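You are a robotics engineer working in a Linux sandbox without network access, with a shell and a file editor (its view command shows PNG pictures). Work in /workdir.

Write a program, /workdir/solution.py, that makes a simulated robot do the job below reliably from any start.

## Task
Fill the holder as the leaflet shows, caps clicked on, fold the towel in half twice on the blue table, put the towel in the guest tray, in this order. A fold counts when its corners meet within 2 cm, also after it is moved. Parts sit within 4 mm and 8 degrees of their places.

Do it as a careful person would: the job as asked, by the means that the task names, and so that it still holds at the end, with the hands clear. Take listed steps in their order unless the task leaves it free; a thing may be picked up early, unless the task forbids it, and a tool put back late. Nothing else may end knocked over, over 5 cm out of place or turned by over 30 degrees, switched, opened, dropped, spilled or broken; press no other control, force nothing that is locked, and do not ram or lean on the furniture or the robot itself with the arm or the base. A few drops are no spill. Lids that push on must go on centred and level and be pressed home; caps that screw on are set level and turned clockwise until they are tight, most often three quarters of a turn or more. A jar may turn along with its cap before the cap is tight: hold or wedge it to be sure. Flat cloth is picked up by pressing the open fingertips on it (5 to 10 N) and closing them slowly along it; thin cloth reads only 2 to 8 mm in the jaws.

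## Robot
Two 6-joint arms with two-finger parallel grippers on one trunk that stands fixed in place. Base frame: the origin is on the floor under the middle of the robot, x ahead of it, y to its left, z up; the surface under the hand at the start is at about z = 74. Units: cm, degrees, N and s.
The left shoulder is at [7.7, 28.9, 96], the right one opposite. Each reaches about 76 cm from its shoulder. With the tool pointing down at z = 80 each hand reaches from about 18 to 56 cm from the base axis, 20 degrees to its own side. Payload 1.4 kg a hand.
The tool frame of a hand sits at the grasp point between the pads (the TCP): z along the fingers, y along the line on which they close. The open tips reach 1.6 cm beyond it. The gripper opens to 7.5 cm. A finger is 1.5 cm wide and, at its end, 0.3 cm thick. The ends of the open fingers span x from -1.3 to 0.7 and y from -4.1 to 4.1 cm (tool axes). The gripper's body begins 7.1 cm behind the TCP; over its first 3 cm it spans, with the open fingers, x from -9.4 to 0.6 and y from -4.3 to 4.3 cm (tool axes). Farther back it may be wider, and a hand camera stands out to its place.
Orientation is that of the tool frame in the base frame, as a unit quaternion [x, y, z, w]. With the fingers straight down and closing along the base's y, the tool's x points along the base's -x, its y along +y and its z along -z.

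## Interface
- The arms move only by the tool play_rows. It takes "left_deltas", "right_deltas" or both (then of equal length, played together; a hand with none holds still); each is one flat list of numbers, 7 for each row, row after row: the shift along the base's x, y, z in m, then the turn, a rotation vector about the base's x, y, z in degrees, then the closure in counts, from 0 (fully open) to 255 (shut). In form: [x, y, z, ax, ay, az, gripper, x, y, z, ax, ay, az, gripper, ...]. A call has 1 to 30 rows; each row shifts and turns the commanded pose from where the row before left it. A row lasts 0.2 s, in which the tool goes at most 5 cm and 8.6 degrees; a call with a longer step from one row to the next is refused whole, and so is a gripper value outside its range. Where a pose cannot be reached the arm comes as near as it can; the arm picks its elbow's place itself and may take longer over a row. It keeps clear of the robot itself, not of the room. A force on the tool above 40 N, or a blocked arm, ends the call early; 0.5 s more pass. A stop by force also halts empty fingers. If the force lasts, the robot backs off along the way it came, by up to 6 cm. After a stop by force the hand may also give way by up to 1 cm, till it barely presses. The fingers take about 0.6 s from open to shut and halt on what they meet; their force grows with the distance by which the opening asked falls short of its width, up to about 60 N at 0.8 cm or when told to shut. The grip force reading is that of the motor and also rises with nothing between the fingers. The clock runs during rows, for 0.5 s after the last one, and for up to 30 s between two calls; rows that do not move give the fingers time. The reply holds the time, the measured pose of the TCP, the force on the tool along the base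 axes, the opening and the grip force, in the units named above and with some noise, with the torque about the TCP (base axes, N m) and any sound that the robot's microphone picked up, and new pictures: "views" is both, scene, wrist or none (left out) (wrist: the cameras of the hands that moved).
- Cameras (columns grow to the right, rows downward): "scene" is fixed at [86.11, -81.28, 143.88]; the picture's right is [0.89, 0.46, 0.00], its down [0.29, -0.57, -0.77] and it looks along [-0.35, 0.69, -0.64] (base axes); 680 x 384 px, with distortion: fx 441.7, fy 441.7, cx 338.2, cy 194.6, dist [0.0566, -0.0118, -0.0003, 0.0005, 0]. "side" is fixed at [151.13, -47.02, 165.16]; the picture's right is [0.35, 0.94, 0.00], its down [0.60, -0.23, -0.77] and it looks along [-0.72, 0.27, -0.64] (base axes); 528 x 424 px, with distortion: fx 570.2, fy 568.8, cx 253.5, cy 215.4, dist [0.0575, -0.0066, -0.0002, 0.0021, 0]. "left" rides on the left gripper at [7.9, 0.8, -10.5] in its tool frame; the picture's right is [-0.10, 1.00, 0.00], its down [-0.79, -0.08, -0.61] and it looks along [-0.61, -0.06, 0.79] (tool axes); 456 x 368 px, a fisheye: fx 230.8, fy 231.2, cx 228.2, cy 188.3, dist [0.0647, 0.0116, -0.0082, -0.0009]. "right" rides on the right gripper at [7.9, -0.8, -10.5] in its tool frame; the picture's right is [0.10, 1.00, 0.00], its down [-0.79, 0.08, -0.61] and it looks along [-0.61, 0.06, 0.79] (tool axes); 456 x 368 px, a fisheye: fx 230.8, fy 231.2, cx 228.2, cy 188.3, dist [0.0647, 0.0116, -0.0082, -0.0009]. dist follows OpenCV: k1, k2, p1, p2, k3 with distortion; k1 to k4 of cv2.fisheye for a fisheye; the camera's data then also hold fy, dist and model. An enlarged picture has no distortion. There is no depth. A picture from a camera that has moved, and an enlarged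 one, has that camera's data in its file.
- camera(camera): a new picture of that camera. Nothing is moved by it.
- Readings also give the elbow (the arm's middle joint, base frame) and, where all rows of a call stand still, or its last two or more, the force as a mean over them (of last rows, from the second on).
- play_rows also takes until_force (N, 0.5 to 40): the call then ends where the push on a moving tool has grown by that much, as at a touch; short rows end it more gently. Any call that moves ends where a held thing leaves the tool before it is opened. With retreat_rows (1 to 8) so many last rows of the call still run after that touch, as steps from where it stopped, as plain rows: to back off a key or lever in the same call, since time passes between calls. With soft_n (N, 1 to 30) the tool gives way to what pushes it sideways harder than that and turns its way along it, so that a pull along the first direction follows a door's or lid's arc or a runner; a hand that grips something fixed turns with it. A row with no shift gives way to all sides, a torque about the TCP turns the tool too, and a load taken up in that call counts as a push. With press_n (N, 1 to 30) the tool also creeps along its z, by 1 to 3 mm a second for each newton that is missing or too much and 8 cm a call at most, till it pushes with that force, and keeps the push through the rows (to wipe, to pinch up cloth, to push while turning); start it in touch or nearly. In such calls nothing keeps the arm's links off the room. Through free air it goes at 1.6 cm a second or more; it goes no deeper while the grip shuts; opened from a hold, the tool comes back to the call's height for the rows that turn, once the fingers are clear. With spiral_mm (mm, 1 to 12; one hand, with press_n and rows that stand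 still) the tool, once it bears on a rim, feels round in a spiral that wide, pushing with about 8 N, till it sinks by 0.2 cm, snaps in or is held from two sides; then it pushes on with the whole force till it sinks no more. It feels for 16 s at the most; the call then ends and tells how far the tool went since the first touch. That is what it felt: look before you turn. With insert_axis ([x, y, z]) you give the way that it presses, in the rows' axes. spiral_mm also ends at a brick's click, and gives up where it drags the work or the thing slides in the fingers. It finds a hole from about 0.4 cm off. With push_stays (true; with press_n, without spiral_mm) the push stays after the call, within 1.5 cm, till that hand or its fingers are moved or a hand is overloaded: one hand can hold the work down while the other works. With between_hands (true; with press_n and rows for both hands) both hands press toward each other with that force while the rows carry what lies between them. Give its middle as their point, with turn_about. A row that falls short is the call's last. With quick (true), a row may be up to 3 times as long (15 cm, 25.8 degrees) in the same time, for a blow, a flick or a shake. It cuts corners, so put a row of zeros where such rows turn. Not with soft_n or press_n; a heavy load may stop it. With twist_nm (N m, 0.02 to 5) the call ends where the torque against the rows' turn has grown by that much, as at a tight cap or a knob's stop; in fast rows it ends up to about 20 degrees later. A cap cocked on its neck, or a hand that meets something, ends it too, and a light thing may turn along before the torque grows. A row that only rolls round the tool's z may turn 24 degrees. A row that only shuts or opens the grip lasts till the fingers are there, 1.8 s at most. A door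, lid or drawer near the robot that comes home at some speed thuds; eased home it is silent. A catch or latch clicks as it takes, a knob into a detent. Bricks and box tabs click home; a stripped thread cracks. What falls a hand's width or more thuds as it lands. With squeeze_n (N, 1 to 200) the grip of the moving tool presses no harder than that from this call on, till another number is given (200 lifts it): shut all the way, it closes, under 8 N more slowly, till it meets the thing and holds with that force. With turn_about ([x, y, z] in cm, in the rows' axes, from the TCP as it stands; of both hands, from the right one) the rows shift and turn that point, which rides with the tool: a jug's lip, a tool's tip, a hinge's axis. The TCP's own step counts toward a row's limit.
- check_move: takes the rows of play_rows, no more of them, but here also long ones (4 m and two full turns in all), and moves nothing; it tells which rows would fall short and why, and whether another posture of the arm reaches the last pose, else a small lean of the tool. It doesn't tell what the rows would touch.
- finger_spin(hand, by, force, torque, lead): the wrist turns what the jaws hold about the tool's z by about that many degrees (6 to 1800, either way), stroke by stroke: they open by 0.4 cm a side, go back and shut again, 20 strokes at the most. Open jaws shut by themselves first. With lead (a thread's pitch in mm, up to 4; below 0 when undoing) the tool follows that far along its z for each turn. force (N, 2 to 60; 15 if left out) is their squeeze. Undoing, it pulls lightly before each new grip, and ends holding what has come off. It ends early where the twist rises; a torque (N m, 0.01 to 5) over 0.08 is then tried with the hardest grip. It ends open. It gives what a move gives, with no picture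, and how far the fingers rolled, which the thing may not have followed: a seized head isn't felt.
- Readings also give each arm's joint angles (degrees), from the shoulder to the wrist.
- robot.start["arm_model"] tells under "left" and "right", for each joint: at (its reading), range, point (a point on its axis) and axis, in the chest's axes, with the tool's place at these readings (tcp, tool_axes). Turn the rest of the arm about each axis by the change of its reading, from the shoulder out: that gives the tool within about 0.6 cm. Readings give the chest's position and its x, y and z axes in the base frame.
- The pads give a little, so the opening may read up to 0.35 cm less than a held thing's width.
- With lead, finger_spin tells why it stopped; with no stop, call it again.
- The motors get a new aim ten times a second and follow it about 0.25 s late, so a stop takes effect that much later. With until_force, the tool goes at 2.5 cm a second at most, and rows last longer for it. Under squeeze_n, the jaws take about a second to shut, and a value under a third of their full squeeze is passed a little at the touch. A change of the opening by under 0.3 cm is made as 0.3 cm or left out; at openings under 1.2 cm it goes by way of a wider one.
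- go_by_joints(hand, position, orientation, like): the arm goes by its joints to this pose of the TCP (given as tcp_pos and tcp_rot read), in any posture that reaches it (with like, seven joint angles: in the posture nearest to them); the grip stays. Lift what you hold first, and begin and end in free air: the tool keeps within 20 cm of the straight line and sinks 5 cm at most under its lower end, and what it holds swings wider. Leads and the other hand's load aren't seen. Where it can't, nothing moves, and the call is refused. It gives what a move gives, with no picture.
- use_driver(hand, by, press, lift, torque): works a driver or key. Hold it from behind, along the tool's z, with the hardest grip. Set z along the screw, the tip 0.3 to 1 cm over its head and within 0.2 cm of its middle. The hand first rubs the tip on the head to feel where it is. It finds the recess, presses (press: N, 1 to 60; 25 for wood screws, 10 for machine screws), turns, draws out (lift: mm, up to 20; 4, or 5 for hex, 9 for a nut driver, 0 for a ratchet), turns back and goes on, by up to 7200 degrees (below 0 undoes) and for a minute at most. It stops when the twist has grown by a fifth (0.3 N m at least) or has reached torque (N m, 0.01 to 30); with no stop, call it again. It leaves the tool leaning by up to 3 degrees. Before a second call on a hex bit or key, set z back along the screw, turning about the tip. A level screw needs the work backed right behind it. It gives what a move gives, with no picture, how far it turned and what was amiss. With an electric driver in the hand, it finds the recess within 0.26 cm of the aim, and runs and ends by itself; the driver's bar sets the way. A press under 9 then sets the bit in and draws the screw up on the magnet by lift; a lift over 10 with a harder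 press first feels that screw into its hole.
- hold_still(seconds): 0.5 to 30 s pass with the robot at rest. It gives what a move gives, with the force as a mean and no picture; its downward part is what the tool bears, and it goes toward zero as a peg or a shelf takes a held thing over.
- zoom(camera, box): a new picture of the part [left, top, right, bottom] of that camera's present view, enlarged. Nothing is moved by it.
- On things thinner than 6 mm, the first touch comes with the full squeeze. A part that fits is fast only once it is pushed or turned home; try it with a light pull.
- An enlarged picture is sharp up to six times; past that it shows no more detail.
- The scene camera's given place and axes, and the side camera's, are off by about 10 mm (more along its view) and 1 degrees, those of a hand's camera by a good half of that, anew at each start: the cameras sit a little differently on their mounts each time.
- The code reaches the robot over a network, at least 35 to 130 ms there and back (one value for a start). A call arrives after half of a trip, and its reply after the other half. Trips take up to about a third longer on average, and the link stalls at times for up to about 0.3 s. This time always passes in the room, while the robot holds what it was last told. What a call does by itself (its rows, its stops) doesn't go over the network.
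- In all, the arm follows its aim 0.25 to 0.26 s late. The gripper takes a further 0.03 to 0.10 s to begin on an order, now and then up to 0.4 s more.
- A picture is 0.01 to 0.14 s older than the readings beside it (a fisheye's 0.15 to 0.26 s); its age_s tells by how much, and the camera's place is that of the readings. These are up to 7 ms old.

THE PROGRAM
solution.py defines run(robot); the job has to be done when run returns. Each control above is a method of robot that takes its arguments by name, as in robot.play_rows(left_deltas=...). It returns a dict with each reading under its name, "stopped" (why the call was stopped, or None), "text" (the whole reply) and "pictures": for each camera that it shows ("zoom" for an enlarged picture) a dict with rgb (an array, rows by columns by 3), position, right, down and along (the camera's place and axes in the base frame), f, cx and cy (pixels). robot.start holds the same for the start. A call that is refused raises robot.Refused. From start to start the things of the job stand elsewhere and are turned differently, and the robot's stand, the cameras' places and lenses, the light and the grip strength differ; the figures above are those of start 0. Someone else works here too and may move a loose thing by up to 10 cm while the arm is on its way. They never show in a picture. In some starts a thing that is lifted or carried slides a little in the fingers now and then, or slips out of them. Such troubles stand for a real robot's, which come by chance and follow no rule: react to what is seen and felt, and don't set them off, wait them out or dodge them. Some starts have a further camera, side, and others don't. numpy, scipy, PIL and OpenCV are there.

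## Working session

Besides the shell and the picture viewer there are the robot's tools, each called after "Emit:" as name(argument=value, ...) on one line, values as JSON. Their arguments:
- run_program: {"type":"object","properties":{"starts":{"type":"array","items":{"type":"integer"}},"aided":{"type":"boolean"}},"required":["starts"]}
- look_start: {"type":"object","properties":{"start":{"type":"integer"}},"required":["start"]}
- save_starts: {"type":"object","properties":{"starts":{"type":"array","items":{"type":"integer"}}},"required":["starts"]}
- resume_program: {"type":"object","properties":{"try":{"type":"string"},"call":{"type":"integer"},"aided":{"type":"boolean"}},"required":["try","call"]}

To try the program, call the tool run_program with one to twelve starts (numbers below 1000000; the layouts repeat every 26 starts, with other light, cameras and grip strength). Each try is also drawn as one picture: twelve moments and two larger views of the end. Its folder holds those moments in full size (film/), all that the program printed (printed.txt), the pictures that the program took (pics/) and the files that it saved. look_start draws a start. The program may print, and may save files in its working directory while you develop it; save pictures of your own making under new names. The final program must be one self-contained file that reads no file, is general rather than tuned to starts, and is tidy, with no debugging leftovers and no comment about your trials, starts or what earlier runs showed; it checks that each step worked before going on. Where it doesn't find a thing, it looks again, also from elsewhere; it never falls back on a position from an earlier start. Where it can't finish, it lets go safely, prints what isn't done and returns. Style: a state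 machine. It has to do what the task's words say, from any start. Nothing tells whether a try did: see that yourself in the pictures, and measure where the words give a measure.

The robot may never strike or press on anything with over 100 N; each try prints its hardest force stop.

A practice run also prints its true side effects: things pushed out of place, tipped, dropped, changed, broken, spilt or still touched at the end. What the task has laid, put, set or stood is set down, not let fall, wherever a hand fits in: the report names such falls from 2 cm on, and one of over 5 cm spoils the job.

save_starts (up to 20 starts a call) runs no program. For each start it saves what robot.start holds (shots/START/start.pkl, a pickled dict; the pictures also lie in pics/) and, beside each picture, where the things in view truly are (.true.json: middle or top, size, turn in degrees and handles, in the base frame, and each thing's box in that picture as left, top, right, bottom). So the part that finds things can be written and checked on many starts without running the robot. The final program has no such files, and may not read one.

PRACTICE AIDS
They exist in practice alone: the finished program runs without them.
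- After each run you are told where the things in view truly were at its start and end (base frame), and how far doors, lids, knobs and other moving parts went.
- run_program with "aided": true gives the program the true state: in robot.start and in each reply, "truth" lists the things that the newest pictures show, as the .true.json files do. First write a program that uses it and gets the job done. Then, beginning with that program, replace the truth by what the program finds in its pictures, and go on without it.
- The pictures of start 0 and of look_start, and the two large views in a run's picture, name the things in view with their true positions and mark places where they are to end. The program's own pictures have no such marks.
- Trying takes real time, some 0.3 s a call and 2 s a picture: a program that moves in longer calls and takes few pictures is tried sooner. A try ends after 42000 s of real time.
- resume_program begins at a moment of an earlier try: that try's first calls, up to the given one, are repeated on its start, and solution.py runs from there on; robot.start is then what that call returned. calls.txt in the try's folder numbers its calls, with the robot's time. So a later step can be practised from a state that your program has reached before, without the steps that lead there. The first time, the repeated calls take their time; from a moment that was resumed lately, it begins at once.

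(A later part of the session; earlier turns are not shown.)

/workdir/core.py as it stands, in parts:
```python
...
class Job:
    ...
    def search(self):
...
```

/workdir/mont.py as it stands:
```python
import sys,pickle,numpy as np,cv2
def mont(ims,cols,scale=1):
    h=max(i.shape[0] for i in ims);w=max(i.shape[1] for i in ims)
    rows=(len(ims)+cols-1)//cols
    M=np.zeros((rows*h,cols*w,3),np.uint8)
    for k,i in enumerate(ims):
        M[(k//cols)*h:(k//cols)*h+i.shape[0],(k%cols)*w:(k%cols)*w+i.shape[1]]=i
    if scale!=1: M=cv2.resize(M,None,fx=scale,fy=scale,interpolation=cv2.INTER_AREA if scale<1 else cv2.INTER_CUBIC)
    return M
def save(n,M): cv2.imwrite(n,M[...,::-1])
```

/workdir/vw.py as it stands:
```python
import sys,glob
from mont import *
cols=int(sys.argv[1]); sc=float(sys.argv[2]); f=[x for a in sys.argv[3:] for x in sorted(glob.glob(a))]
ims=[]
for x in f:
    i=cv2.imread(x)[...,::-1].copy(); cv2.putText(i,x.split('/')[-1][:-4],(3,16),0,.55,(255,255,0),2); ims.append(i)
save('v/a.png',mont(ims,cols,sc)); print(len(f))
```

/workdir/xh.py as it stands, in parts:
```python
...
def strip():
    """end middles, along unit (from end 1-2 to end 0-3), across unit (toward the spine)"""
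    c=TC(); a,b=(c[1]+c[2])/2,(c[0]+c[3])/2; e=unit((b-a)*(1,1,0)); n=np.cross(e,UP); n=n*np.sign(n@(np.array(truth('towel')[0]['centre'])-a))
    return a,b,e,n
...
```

```bash
cd /workdir; cat > tl <<'E'
#!/usr/bin/env python3
"""compact towel log: tl RUN [from] [to]"""
import sys,re,glob
a=[int(x) for x in sys.argv[2:]]+[0,9999][len(sys.argv)-2:]
for r in sorted(glob.glob('/workdir/runs/%s*/log.txt'%sys.argv[1]) if '_' not in sys.argv[1] else ['/workdir/runs/%s/log.txt'%sys.argv[1]]):
    print('\n###',r.split('/')[3],end=''); n=0; on=False
    for l in open(r):
        if l[0].isdigit(): n=int(l.split()[0])
        if '== inspect' in l or '== shift_towel' in l or '## view' in l: on=True
        if not a[0]<=n<=a[1] or not (on or 'Error' in l): continue
        l=re.sub(r' +',' ',l.strip()).replace('left','L').replace('right','R').replace("'",'').replace(', ',',')
        if '## view' in l: print('\n%d'%n,'A'+l.split()[3],'open',l.split('open ')[1].split()[0],end=' ')
        elif '## tips' in l: print('['+' '.join(('%s'%c if float(d)<2 else 'x')+'*'*(float(s)>.68 and float(f)>.25 and float(w)>.6) for c,d,s,f,w in re.findall(r'\((c\d):([\d.]+),([-\d.]+),([\d.]+),([-\d.]+)',l))+']',end=' ')
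        elif '## released' in l:
            d=[float(x) for x in re.search(r'd03,12 (\S+) (\S+) 01,23 (\S+) (\S+) 02,13 (\S+) (\S+)',l).groups()]
            if max(d[:2])<5: print('| REL',d[:2] if d[2]>10 else d,end=' ')
        elif 'pinch ##' in l: w=l.split(); print('|',w[2]+w[4],w[7],w[9],end=' ')
        elif '##' in l: print('|',l.replace('## ','').replace('look_at_corner','look').replace('score ','').replace('[ ','[').replace('. ',' '),end=' ')
        elif 'TROUBLE' in l or 'Error' in l: print('|',l[:70],end=' ')
print()
E
chmod +x tl; ./tl 055; python vw.py 6 0.9 'runs/055_start29/t[0-9]*'
```

```text
### 055_start29
253 A271 open 0.27 [x c2 x c3 x*] | R1 c0:1.5 0.24 
281 A451 open 0.45 [c2* x x c0] | L2 c3:3.9 0.87 | R1 c2:0.9 0.21 | TROUBLE the hands stopped: stopped in row 8 (R hand): the held thing L 
308 A462 open 0.45 [c2* x x c0*] | L1 c0:0.8 0.24 | R1 c2:1.4 0.24 | stretch 44.1 z [103.2 82.9 102.6 83.4] 
350 A632 open 0.62 [c2 c0* c3* c1*] | look L 0.83 moved [-0.2 -0.2 2 ] {0: [-0.0,-0.2,0.7]} | grip_edge L gap 0.24 nip [2.2 -1 0 ] tilt 14 {0: [0.8,-0.7,0.5]} | look R 1.01 moved [-0.4 1 -5 ] {1: [0.6,-0.3,0.3]} | grip_edge R gap 0.15 nip [1.8 -2.1 -0.1] tilt 13 {1: [0.9,-2.0,0.2]} | lower 0.98 moved [-2.4 1.4 -7 ] {3: [0.2,-0.1,0.5]} | lower 0.81 moved [-4.1 1 -4 ] {2: [-2.4,-0.3,0.5]} | lower 0.90 moved [-0.2 0.1 -3 ] {0: [0.0,-2.4,3.3],3: [0.4,0.0,0.5]} | lower 0.87 moved [-2 -0.1 1 ] {1: [2.9,-1.8,4.9],2: [-0.4,-0.4,0.5]} | REL [2.6, 1.4] 
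387 A531 open 0.53 | box [14.1 40.3] tray -50.0 | look L 0.89 moved [0.1 0.4 1 ] {1: [1.3,-1.3,1.6],2: [0.4,-0.2,0.5]} | look L 0.79 moved [-0.4 -0.3 1 ] {0: [0.4,-2.7,1.6],3: [0.5,-0.0,0.4]} | grip_edge L gap 0.45 nip [7.4 -3.4 0.5] tilt 14 {0: [1.5,-2.3,2.1],3: [2.4,-0.5,1.9]} | REL [0.6, 1.2, 1.2, 1.9, 1.3, 1.8] 
411 A275 open 0.28 | box [14.7 19.7] tray -31.3 | look R 0.74 moved [0.1 -0.3 2 ] {0: [1.1,-1.6,1.1],1: [2.2,-1.2,0.9],2: [1.4,-0.3,0.5],3: [0.6,-2.0,1.5]} | grip_edge R gap 0.9 nip [5.3 -5.6 0.7] tilt 6 {0: [1.7,-3.8,2.7],1: [3.1,-3.6,2.7],2: [4.0,-2.8,0.3],3: [1.1,-4.2,3.5]} | REL [0.8, 0.7, 0.7, 1.8, 1.2, 1.5] 
440 A302 open 0.26 | box [15.3 23.1] tray -1.7 [x x x x c2 x] | R2 c2:0.6 0.72 | REL [0.9, 0.7, 0.6, 0.8, 0.1, 1.5] 
464 A256 open 0.24 | box [17.4 19.7] tray -49.6 [x x* c3* x] | TROUBLE the L arm cannot reach that pose 
469 A240 open 0.24 | box [16.4 18.9] tray -49.3 [x x* c3 x*] | R1 c1:8.8 0.36 
491 A484 open 0.48 | box [41.8 13.2] tray -49.0 [c3* x* x* x] | L1 c1:2.1 0.45 | R1 c0:8.2 0.27 | stretch 41.7 z [90.5 101.5 86.4 97.9] 
531 A667 open 0.64 | box [42.7 20.7] tray -47.9 [c3* x* x* c2*] | look L 1.00 moved [-0.2 -0.4 2 ] {2: [0.3,0.1,0.3]} | grip_edge L gap 0.24 nip [2.6 -2.6 0.6] tilt 14 {2: [1.7,-2.4,0.8]} | look R 0.99 moved [0.3 0 3 ] {3: [0.1,-0.6,0.6]} | grip_edge R gap 0.21 nip [2.3 -1.3 -0.1] tilt 14 {3: [1.4,-1.0,1.1]} | lower 1.03 moved [-2.3 1.1 3 ] {1: [0.4,0.3,0.3]} | lower 0.99 moved [-0.7 1.3 -1 ] {0: [0.4,-0.1,0.6],3: [4.7,-0.7,8.3]} | lower 1.01 moved [0 0 0.] {1: [0.4,0.2,0.3],2: [0.8,-1.9,4.4]} | lower 0.93 moved [0 0.2 -3 ] {0: [0.4,0.0,0.6],3: [0.8,-1.9,4.7]} | REL [1.6, 1.7] 
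568 A511 open 0.52 | box [13.8 40.3] tray -50.8 | look L 0.95 moved [0 0.5 -1 ] {0: [0.9,0.0,0.6],3: [0.1,-1.4,1.9]} | look L 0.92 moved [-0.2 -0.1 0 ] {1: [0.8,0.1,0.3],2: [0.4,-1.6,1.0]} | grip_edge L gap 0.36 nip [7.6 -3.9 0.7] tilt 14 {1: [3.1,-0.3,0.9],2: [2.0,-1.5,1.4]} | REL [1.5, 1.0, 1.8, 0.4, 1.1, 0.9] 
589 A262 open 0.27 | box [14 19.8] tray -33.4 | look R 0.94 moved [0.7 -0.8 7 ] {0: [1.3,-0.6,0.6],1: [0.9,-2.3,2.4],2: [0.6,-1.3,2.0],3: [0.3,-1.7,1.0]} | grip_edge R gap 0.96 nip [5.3 -5.5 0.9] tilt 5 {0: [2.8,-3.1,1.1],3: [1.2,-4.1,3.5]} | REL [1.5, 0.7, 1.0, 0.6, 0.8, 1.1] 
619 A302 open 0.26 | box [14.9 23.8] tray -2.3 [x x x x x c0 x] | R2 c1:11.6 0.75 
645 A274 open 0.27 | box [13.8 21.7] tray -48.6 [x* x x c1*] | R1 c0:12.5 0.84 | REL [4.7, 2.7] 
671 A372 open 0.35 | box [24.5 17.4] tray -52.6 [c1* x* x x* c0] | L1 c0:11.4 0.39 
691 A362 open 0.34 | box [28.2 17 ] tray -27.2 [c0* x* x c3* c2 x] | R2 c0:8.4 0.51 
719 A441 open 0.44 | box [23.1 27.5] tray -48.5 [c2* x x c0*] | R1 c2:1.1 0.21 
742 A461 open 0.47 | box [41.3 18.8] tray -47.5 [c3* x c2* c1] | L1 c2:0.7 0.24 | R2 c0:3.2 0.45 | stretch 44.1 z [102.2 83.1 102.2 86.5] 
780 A611 open 0.6 | box [47.6 20.2] tray -49.6 [c3* x c2 c1*] | L2 c2:0.9 0.18 | TROUBLE the fingers have missed the towel 
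809 A610 open 0.6 | box [47.1 20.5] tray -49.6 [c3* c0 c2 c1*] 
21
```

View /workdir/v/a.png

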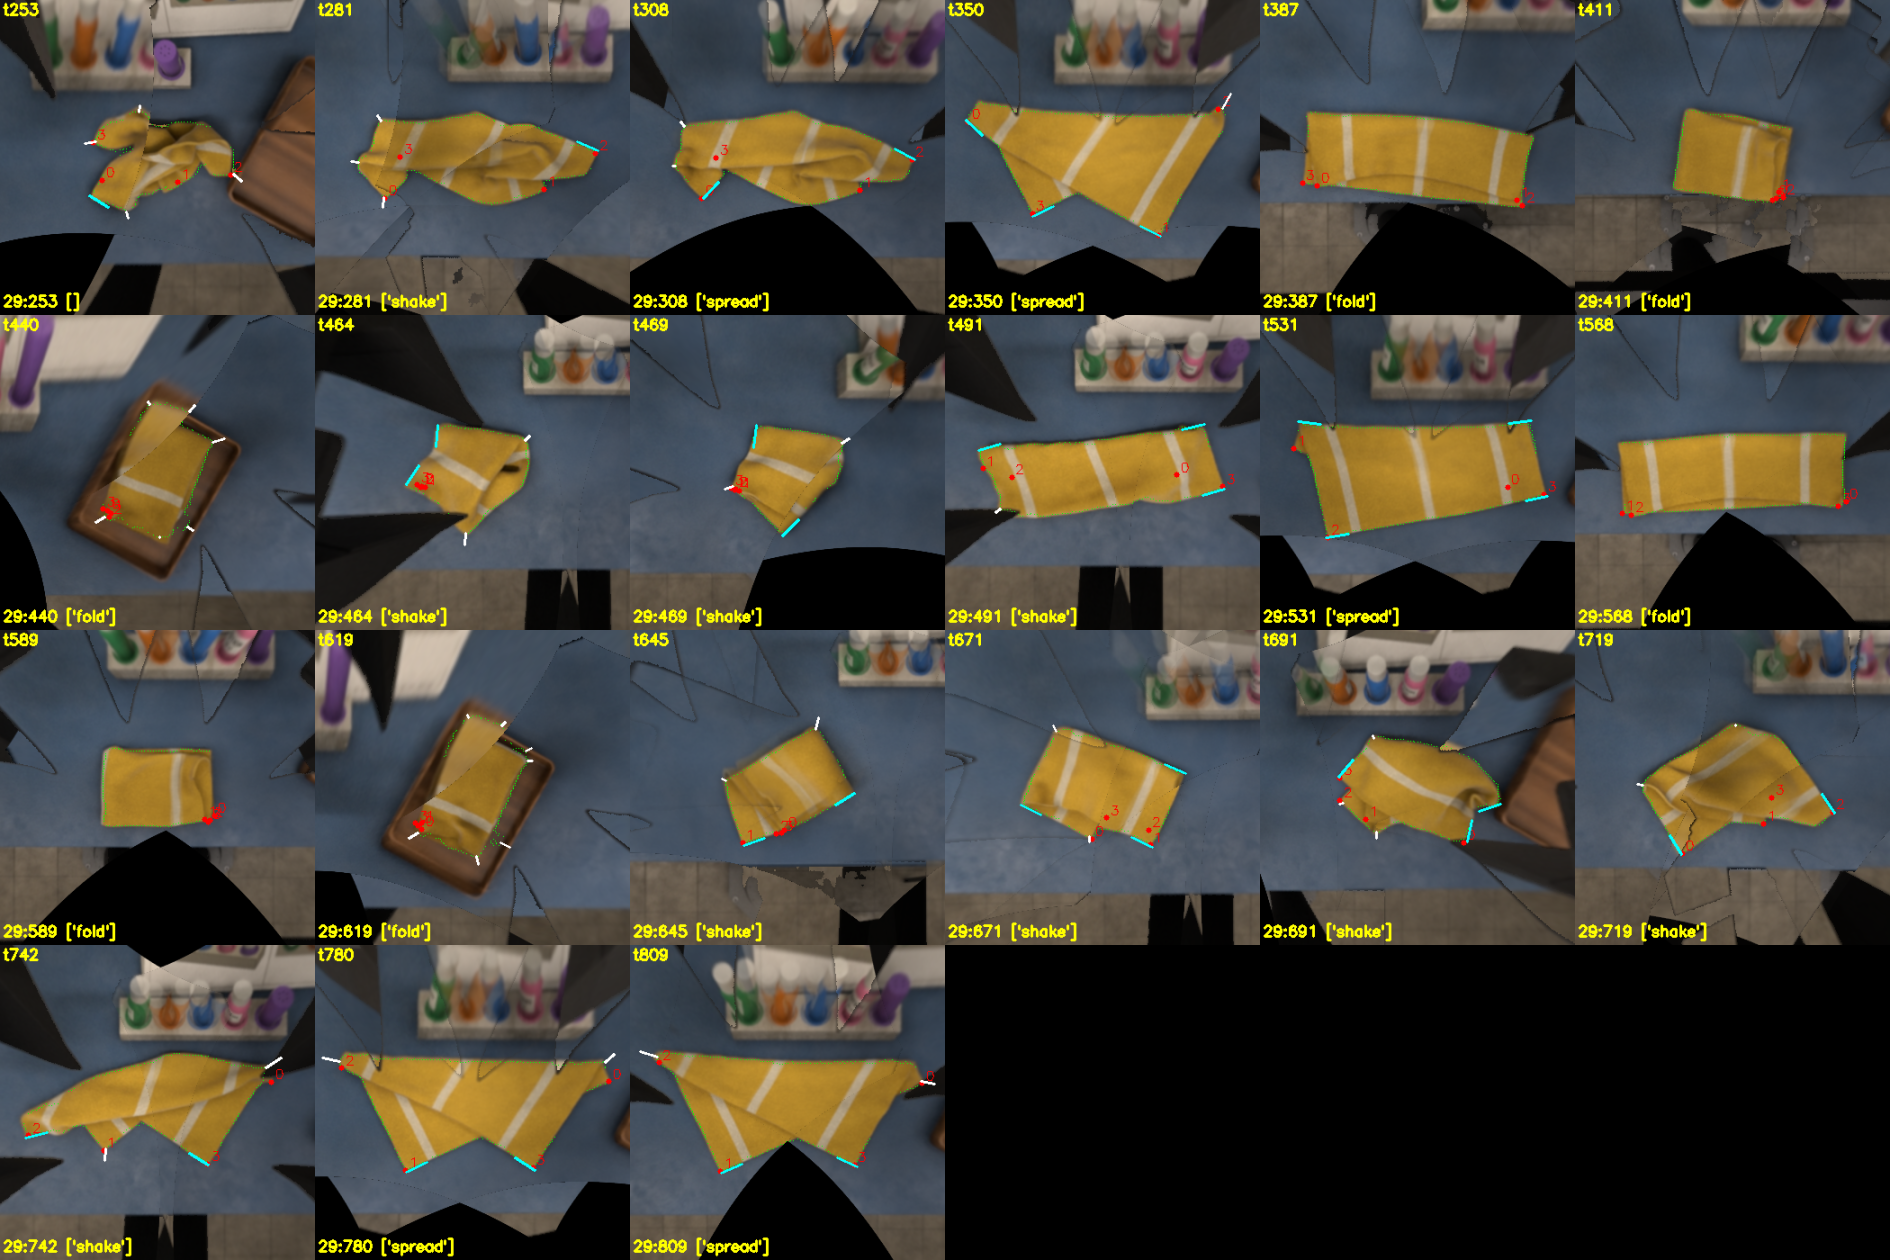

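```bash
cd /workdir && awk '$1>=350 && $1<=440 && /camera/' runs/055_start29/log.txt | cut -c1-70 | tr '\n' ';'; awk '$1>=352 && $1<=384 && !/camera|zoom/' runs/055_start29/log.txt | sed "s/{'[^}]*}//; s/[a-z_]*>[a-z_]*>//" | cut -c1-190
```

```text
350 camera right survey_towel>look_at>look;352 camera left grip_edge>look_at_corner>look;360 camera right grip_edge>look_at_corner>look;371 camera left fold_lengthwise>fold_lengthwise>look;372 camera right fold_lengthwise>fold_lengthwise>look;375 camera left fold_lengthwise>fold_lengthwise>look;376 camera right fold_lengthwise>fold_lengthwise>look;384 camera left survey_towel>look_at>look;387 camera right survey_towel>look_at>look;390 camera left fold_across>look_at_corner>look;392 camera left grip_edge>look_at_corner>look;405 camera left survey_towel>look_at>look;407 camera right survey_towel>look_at>look;409 camera left survey_towel>look_at>look;411 camera right survey_towel>look_at>look;414 camera right look_at_tray>look_at>look;415 camera side stow>look_at_tray>fixed_views;416 camera scene stow>look_at_tray>fixed_views;418 camera right grip_edge>look_at_corner>look;429 camera right stow>lay_stack>look;430 camera side stow>lay_stack>fixed_views;431 camera scene stow>lay_stack>fixed_views;438 camera left survey_towel>look_at>look;440 camera right survey_towel>look_at>look;353 t583 line 4  l [53.72 21.83 80.53] F[-3.4  0.1  0.1] gap 3.45/0.0 
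354 t584 approach 4  l [53.73 21.7  78.19] F[ 1.5 -0.5  0.8] gap 3.45/0.1 
355 t586 line 4  l [53.68 21.8  76.15] F[0.3 0.  1.3] gap 3.45/0.1 
356 t587 grip 3  l [53.69 21.8  76.12] F[0.1 1.  2.6] gap 3.45/0.1 
357 t589 nip_hem 10  l [53.9  21.39 75.89] F[-0.6  0.6  4.5] gap 0.72/0.6 
358 t590 nip_hem 2  l [53.82 21.21 75.98] F[1.7 1.4 6.9] gap 0.24/59.9 
359 t592 pass_through 6  r [ 34.04 -11.15  85.81] F[1.9 0.4 0.1] gap 3.45/0.1 
361 t594 line 4  r [ 33.39 -10.72  80.4 ] F[0.6 1.2 0.1] gap 3.45/0.1 
362 t595 approach 4  r [ 33.33 -10.62  77.9 ] F[-0.6 -0.4 -0.1] gap 3.45/0.1 
363 t596 line 4  r [ 33.04 -10.79  76.29] F[-0.8 -0.1  0.6] gap 3.45/0.0 
364 t598 grip 3  r [ 33.06 -10.81  76.02] F[-1.8 -1.2  7. ] gap 3.45/0.5 
365 t601 nip_hem 10  r [33.97 -9.72 75.88] F[-2.6 -2.3  8.3] gap 0.75/0.7 
366 t602 nip_hem 2  r [34.01 -9.72 75.88] F[-1.2 -1.6  3.4] gap 0.15/39.4 
367 t606 sweep 20  l [ 29.56  25.08 101.24] F[ 0.2 -1.2 -0.2] gap 0.24/60.0 r [ 30.91 -10.33 102.39] F[-0.6  0.  -0.6] gap 0.12/36.5 
369 t611 sweep 21  l [38.51 25.49 82.68] F[ 1.2  0.  -1.7] gap 0.24/60.3 r [ 39.41 -10.45  83.87] F[ 0.2  0.7 -0.2] gap 0.12/36.9 
373 t614 sweep 9  l [32.85 26.43 78.74] F[ 0.2 -0.2  1. ] gap 0.24/59.9 r [32.17 -9.04 80.2 ] F[-0.5  0.  -0.6] gap 0.12/37.2 
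377 t616 sweep 6  l [32.35 26.38 76.21] F[-1.7  1.3 11.2] gap 0.24/60.6 r [29.78 -9.08 76.8 ] F[ 0.3 -0.6  1.1] gap 0.12/37.3 
379 t624 release 6  l [32.48 26.19 76.46] F[-0.5  0.5  3.2] gap 2.94/0.0 r [29.55 -9.25 76.54] F[ 0.9 -1.2  0.2] gap 3.03/0.1 
380 t626 line 8  l [31.21 25.67 83.76] F[ 0.3 -0.2  0.1] gap 2.97/0.0 
381 t628 line 8  r [29.3  -9.56 85.09] F[-0.2 -0.4  0.1] gap 3.03/0.0 
382 t629 line 1  l [30.13 25.25 84.06] F[ 0.9 -0.2  0. ] gap 2.97/0.1 
383 t632 pass_through 10  l [39.63 21.06 90.36] F[-1.7 -0.1 -0.4] gap 7.5/0.0 
```

```bash
cd /workdir && d=runs/055_start29; python vw.py 4 1.1 $d/my/{371,372,375,376,390,392,418,440}_* $d/o369.png $d/o373.png $d/o377.png $d/o432.png
```

```text
12
```

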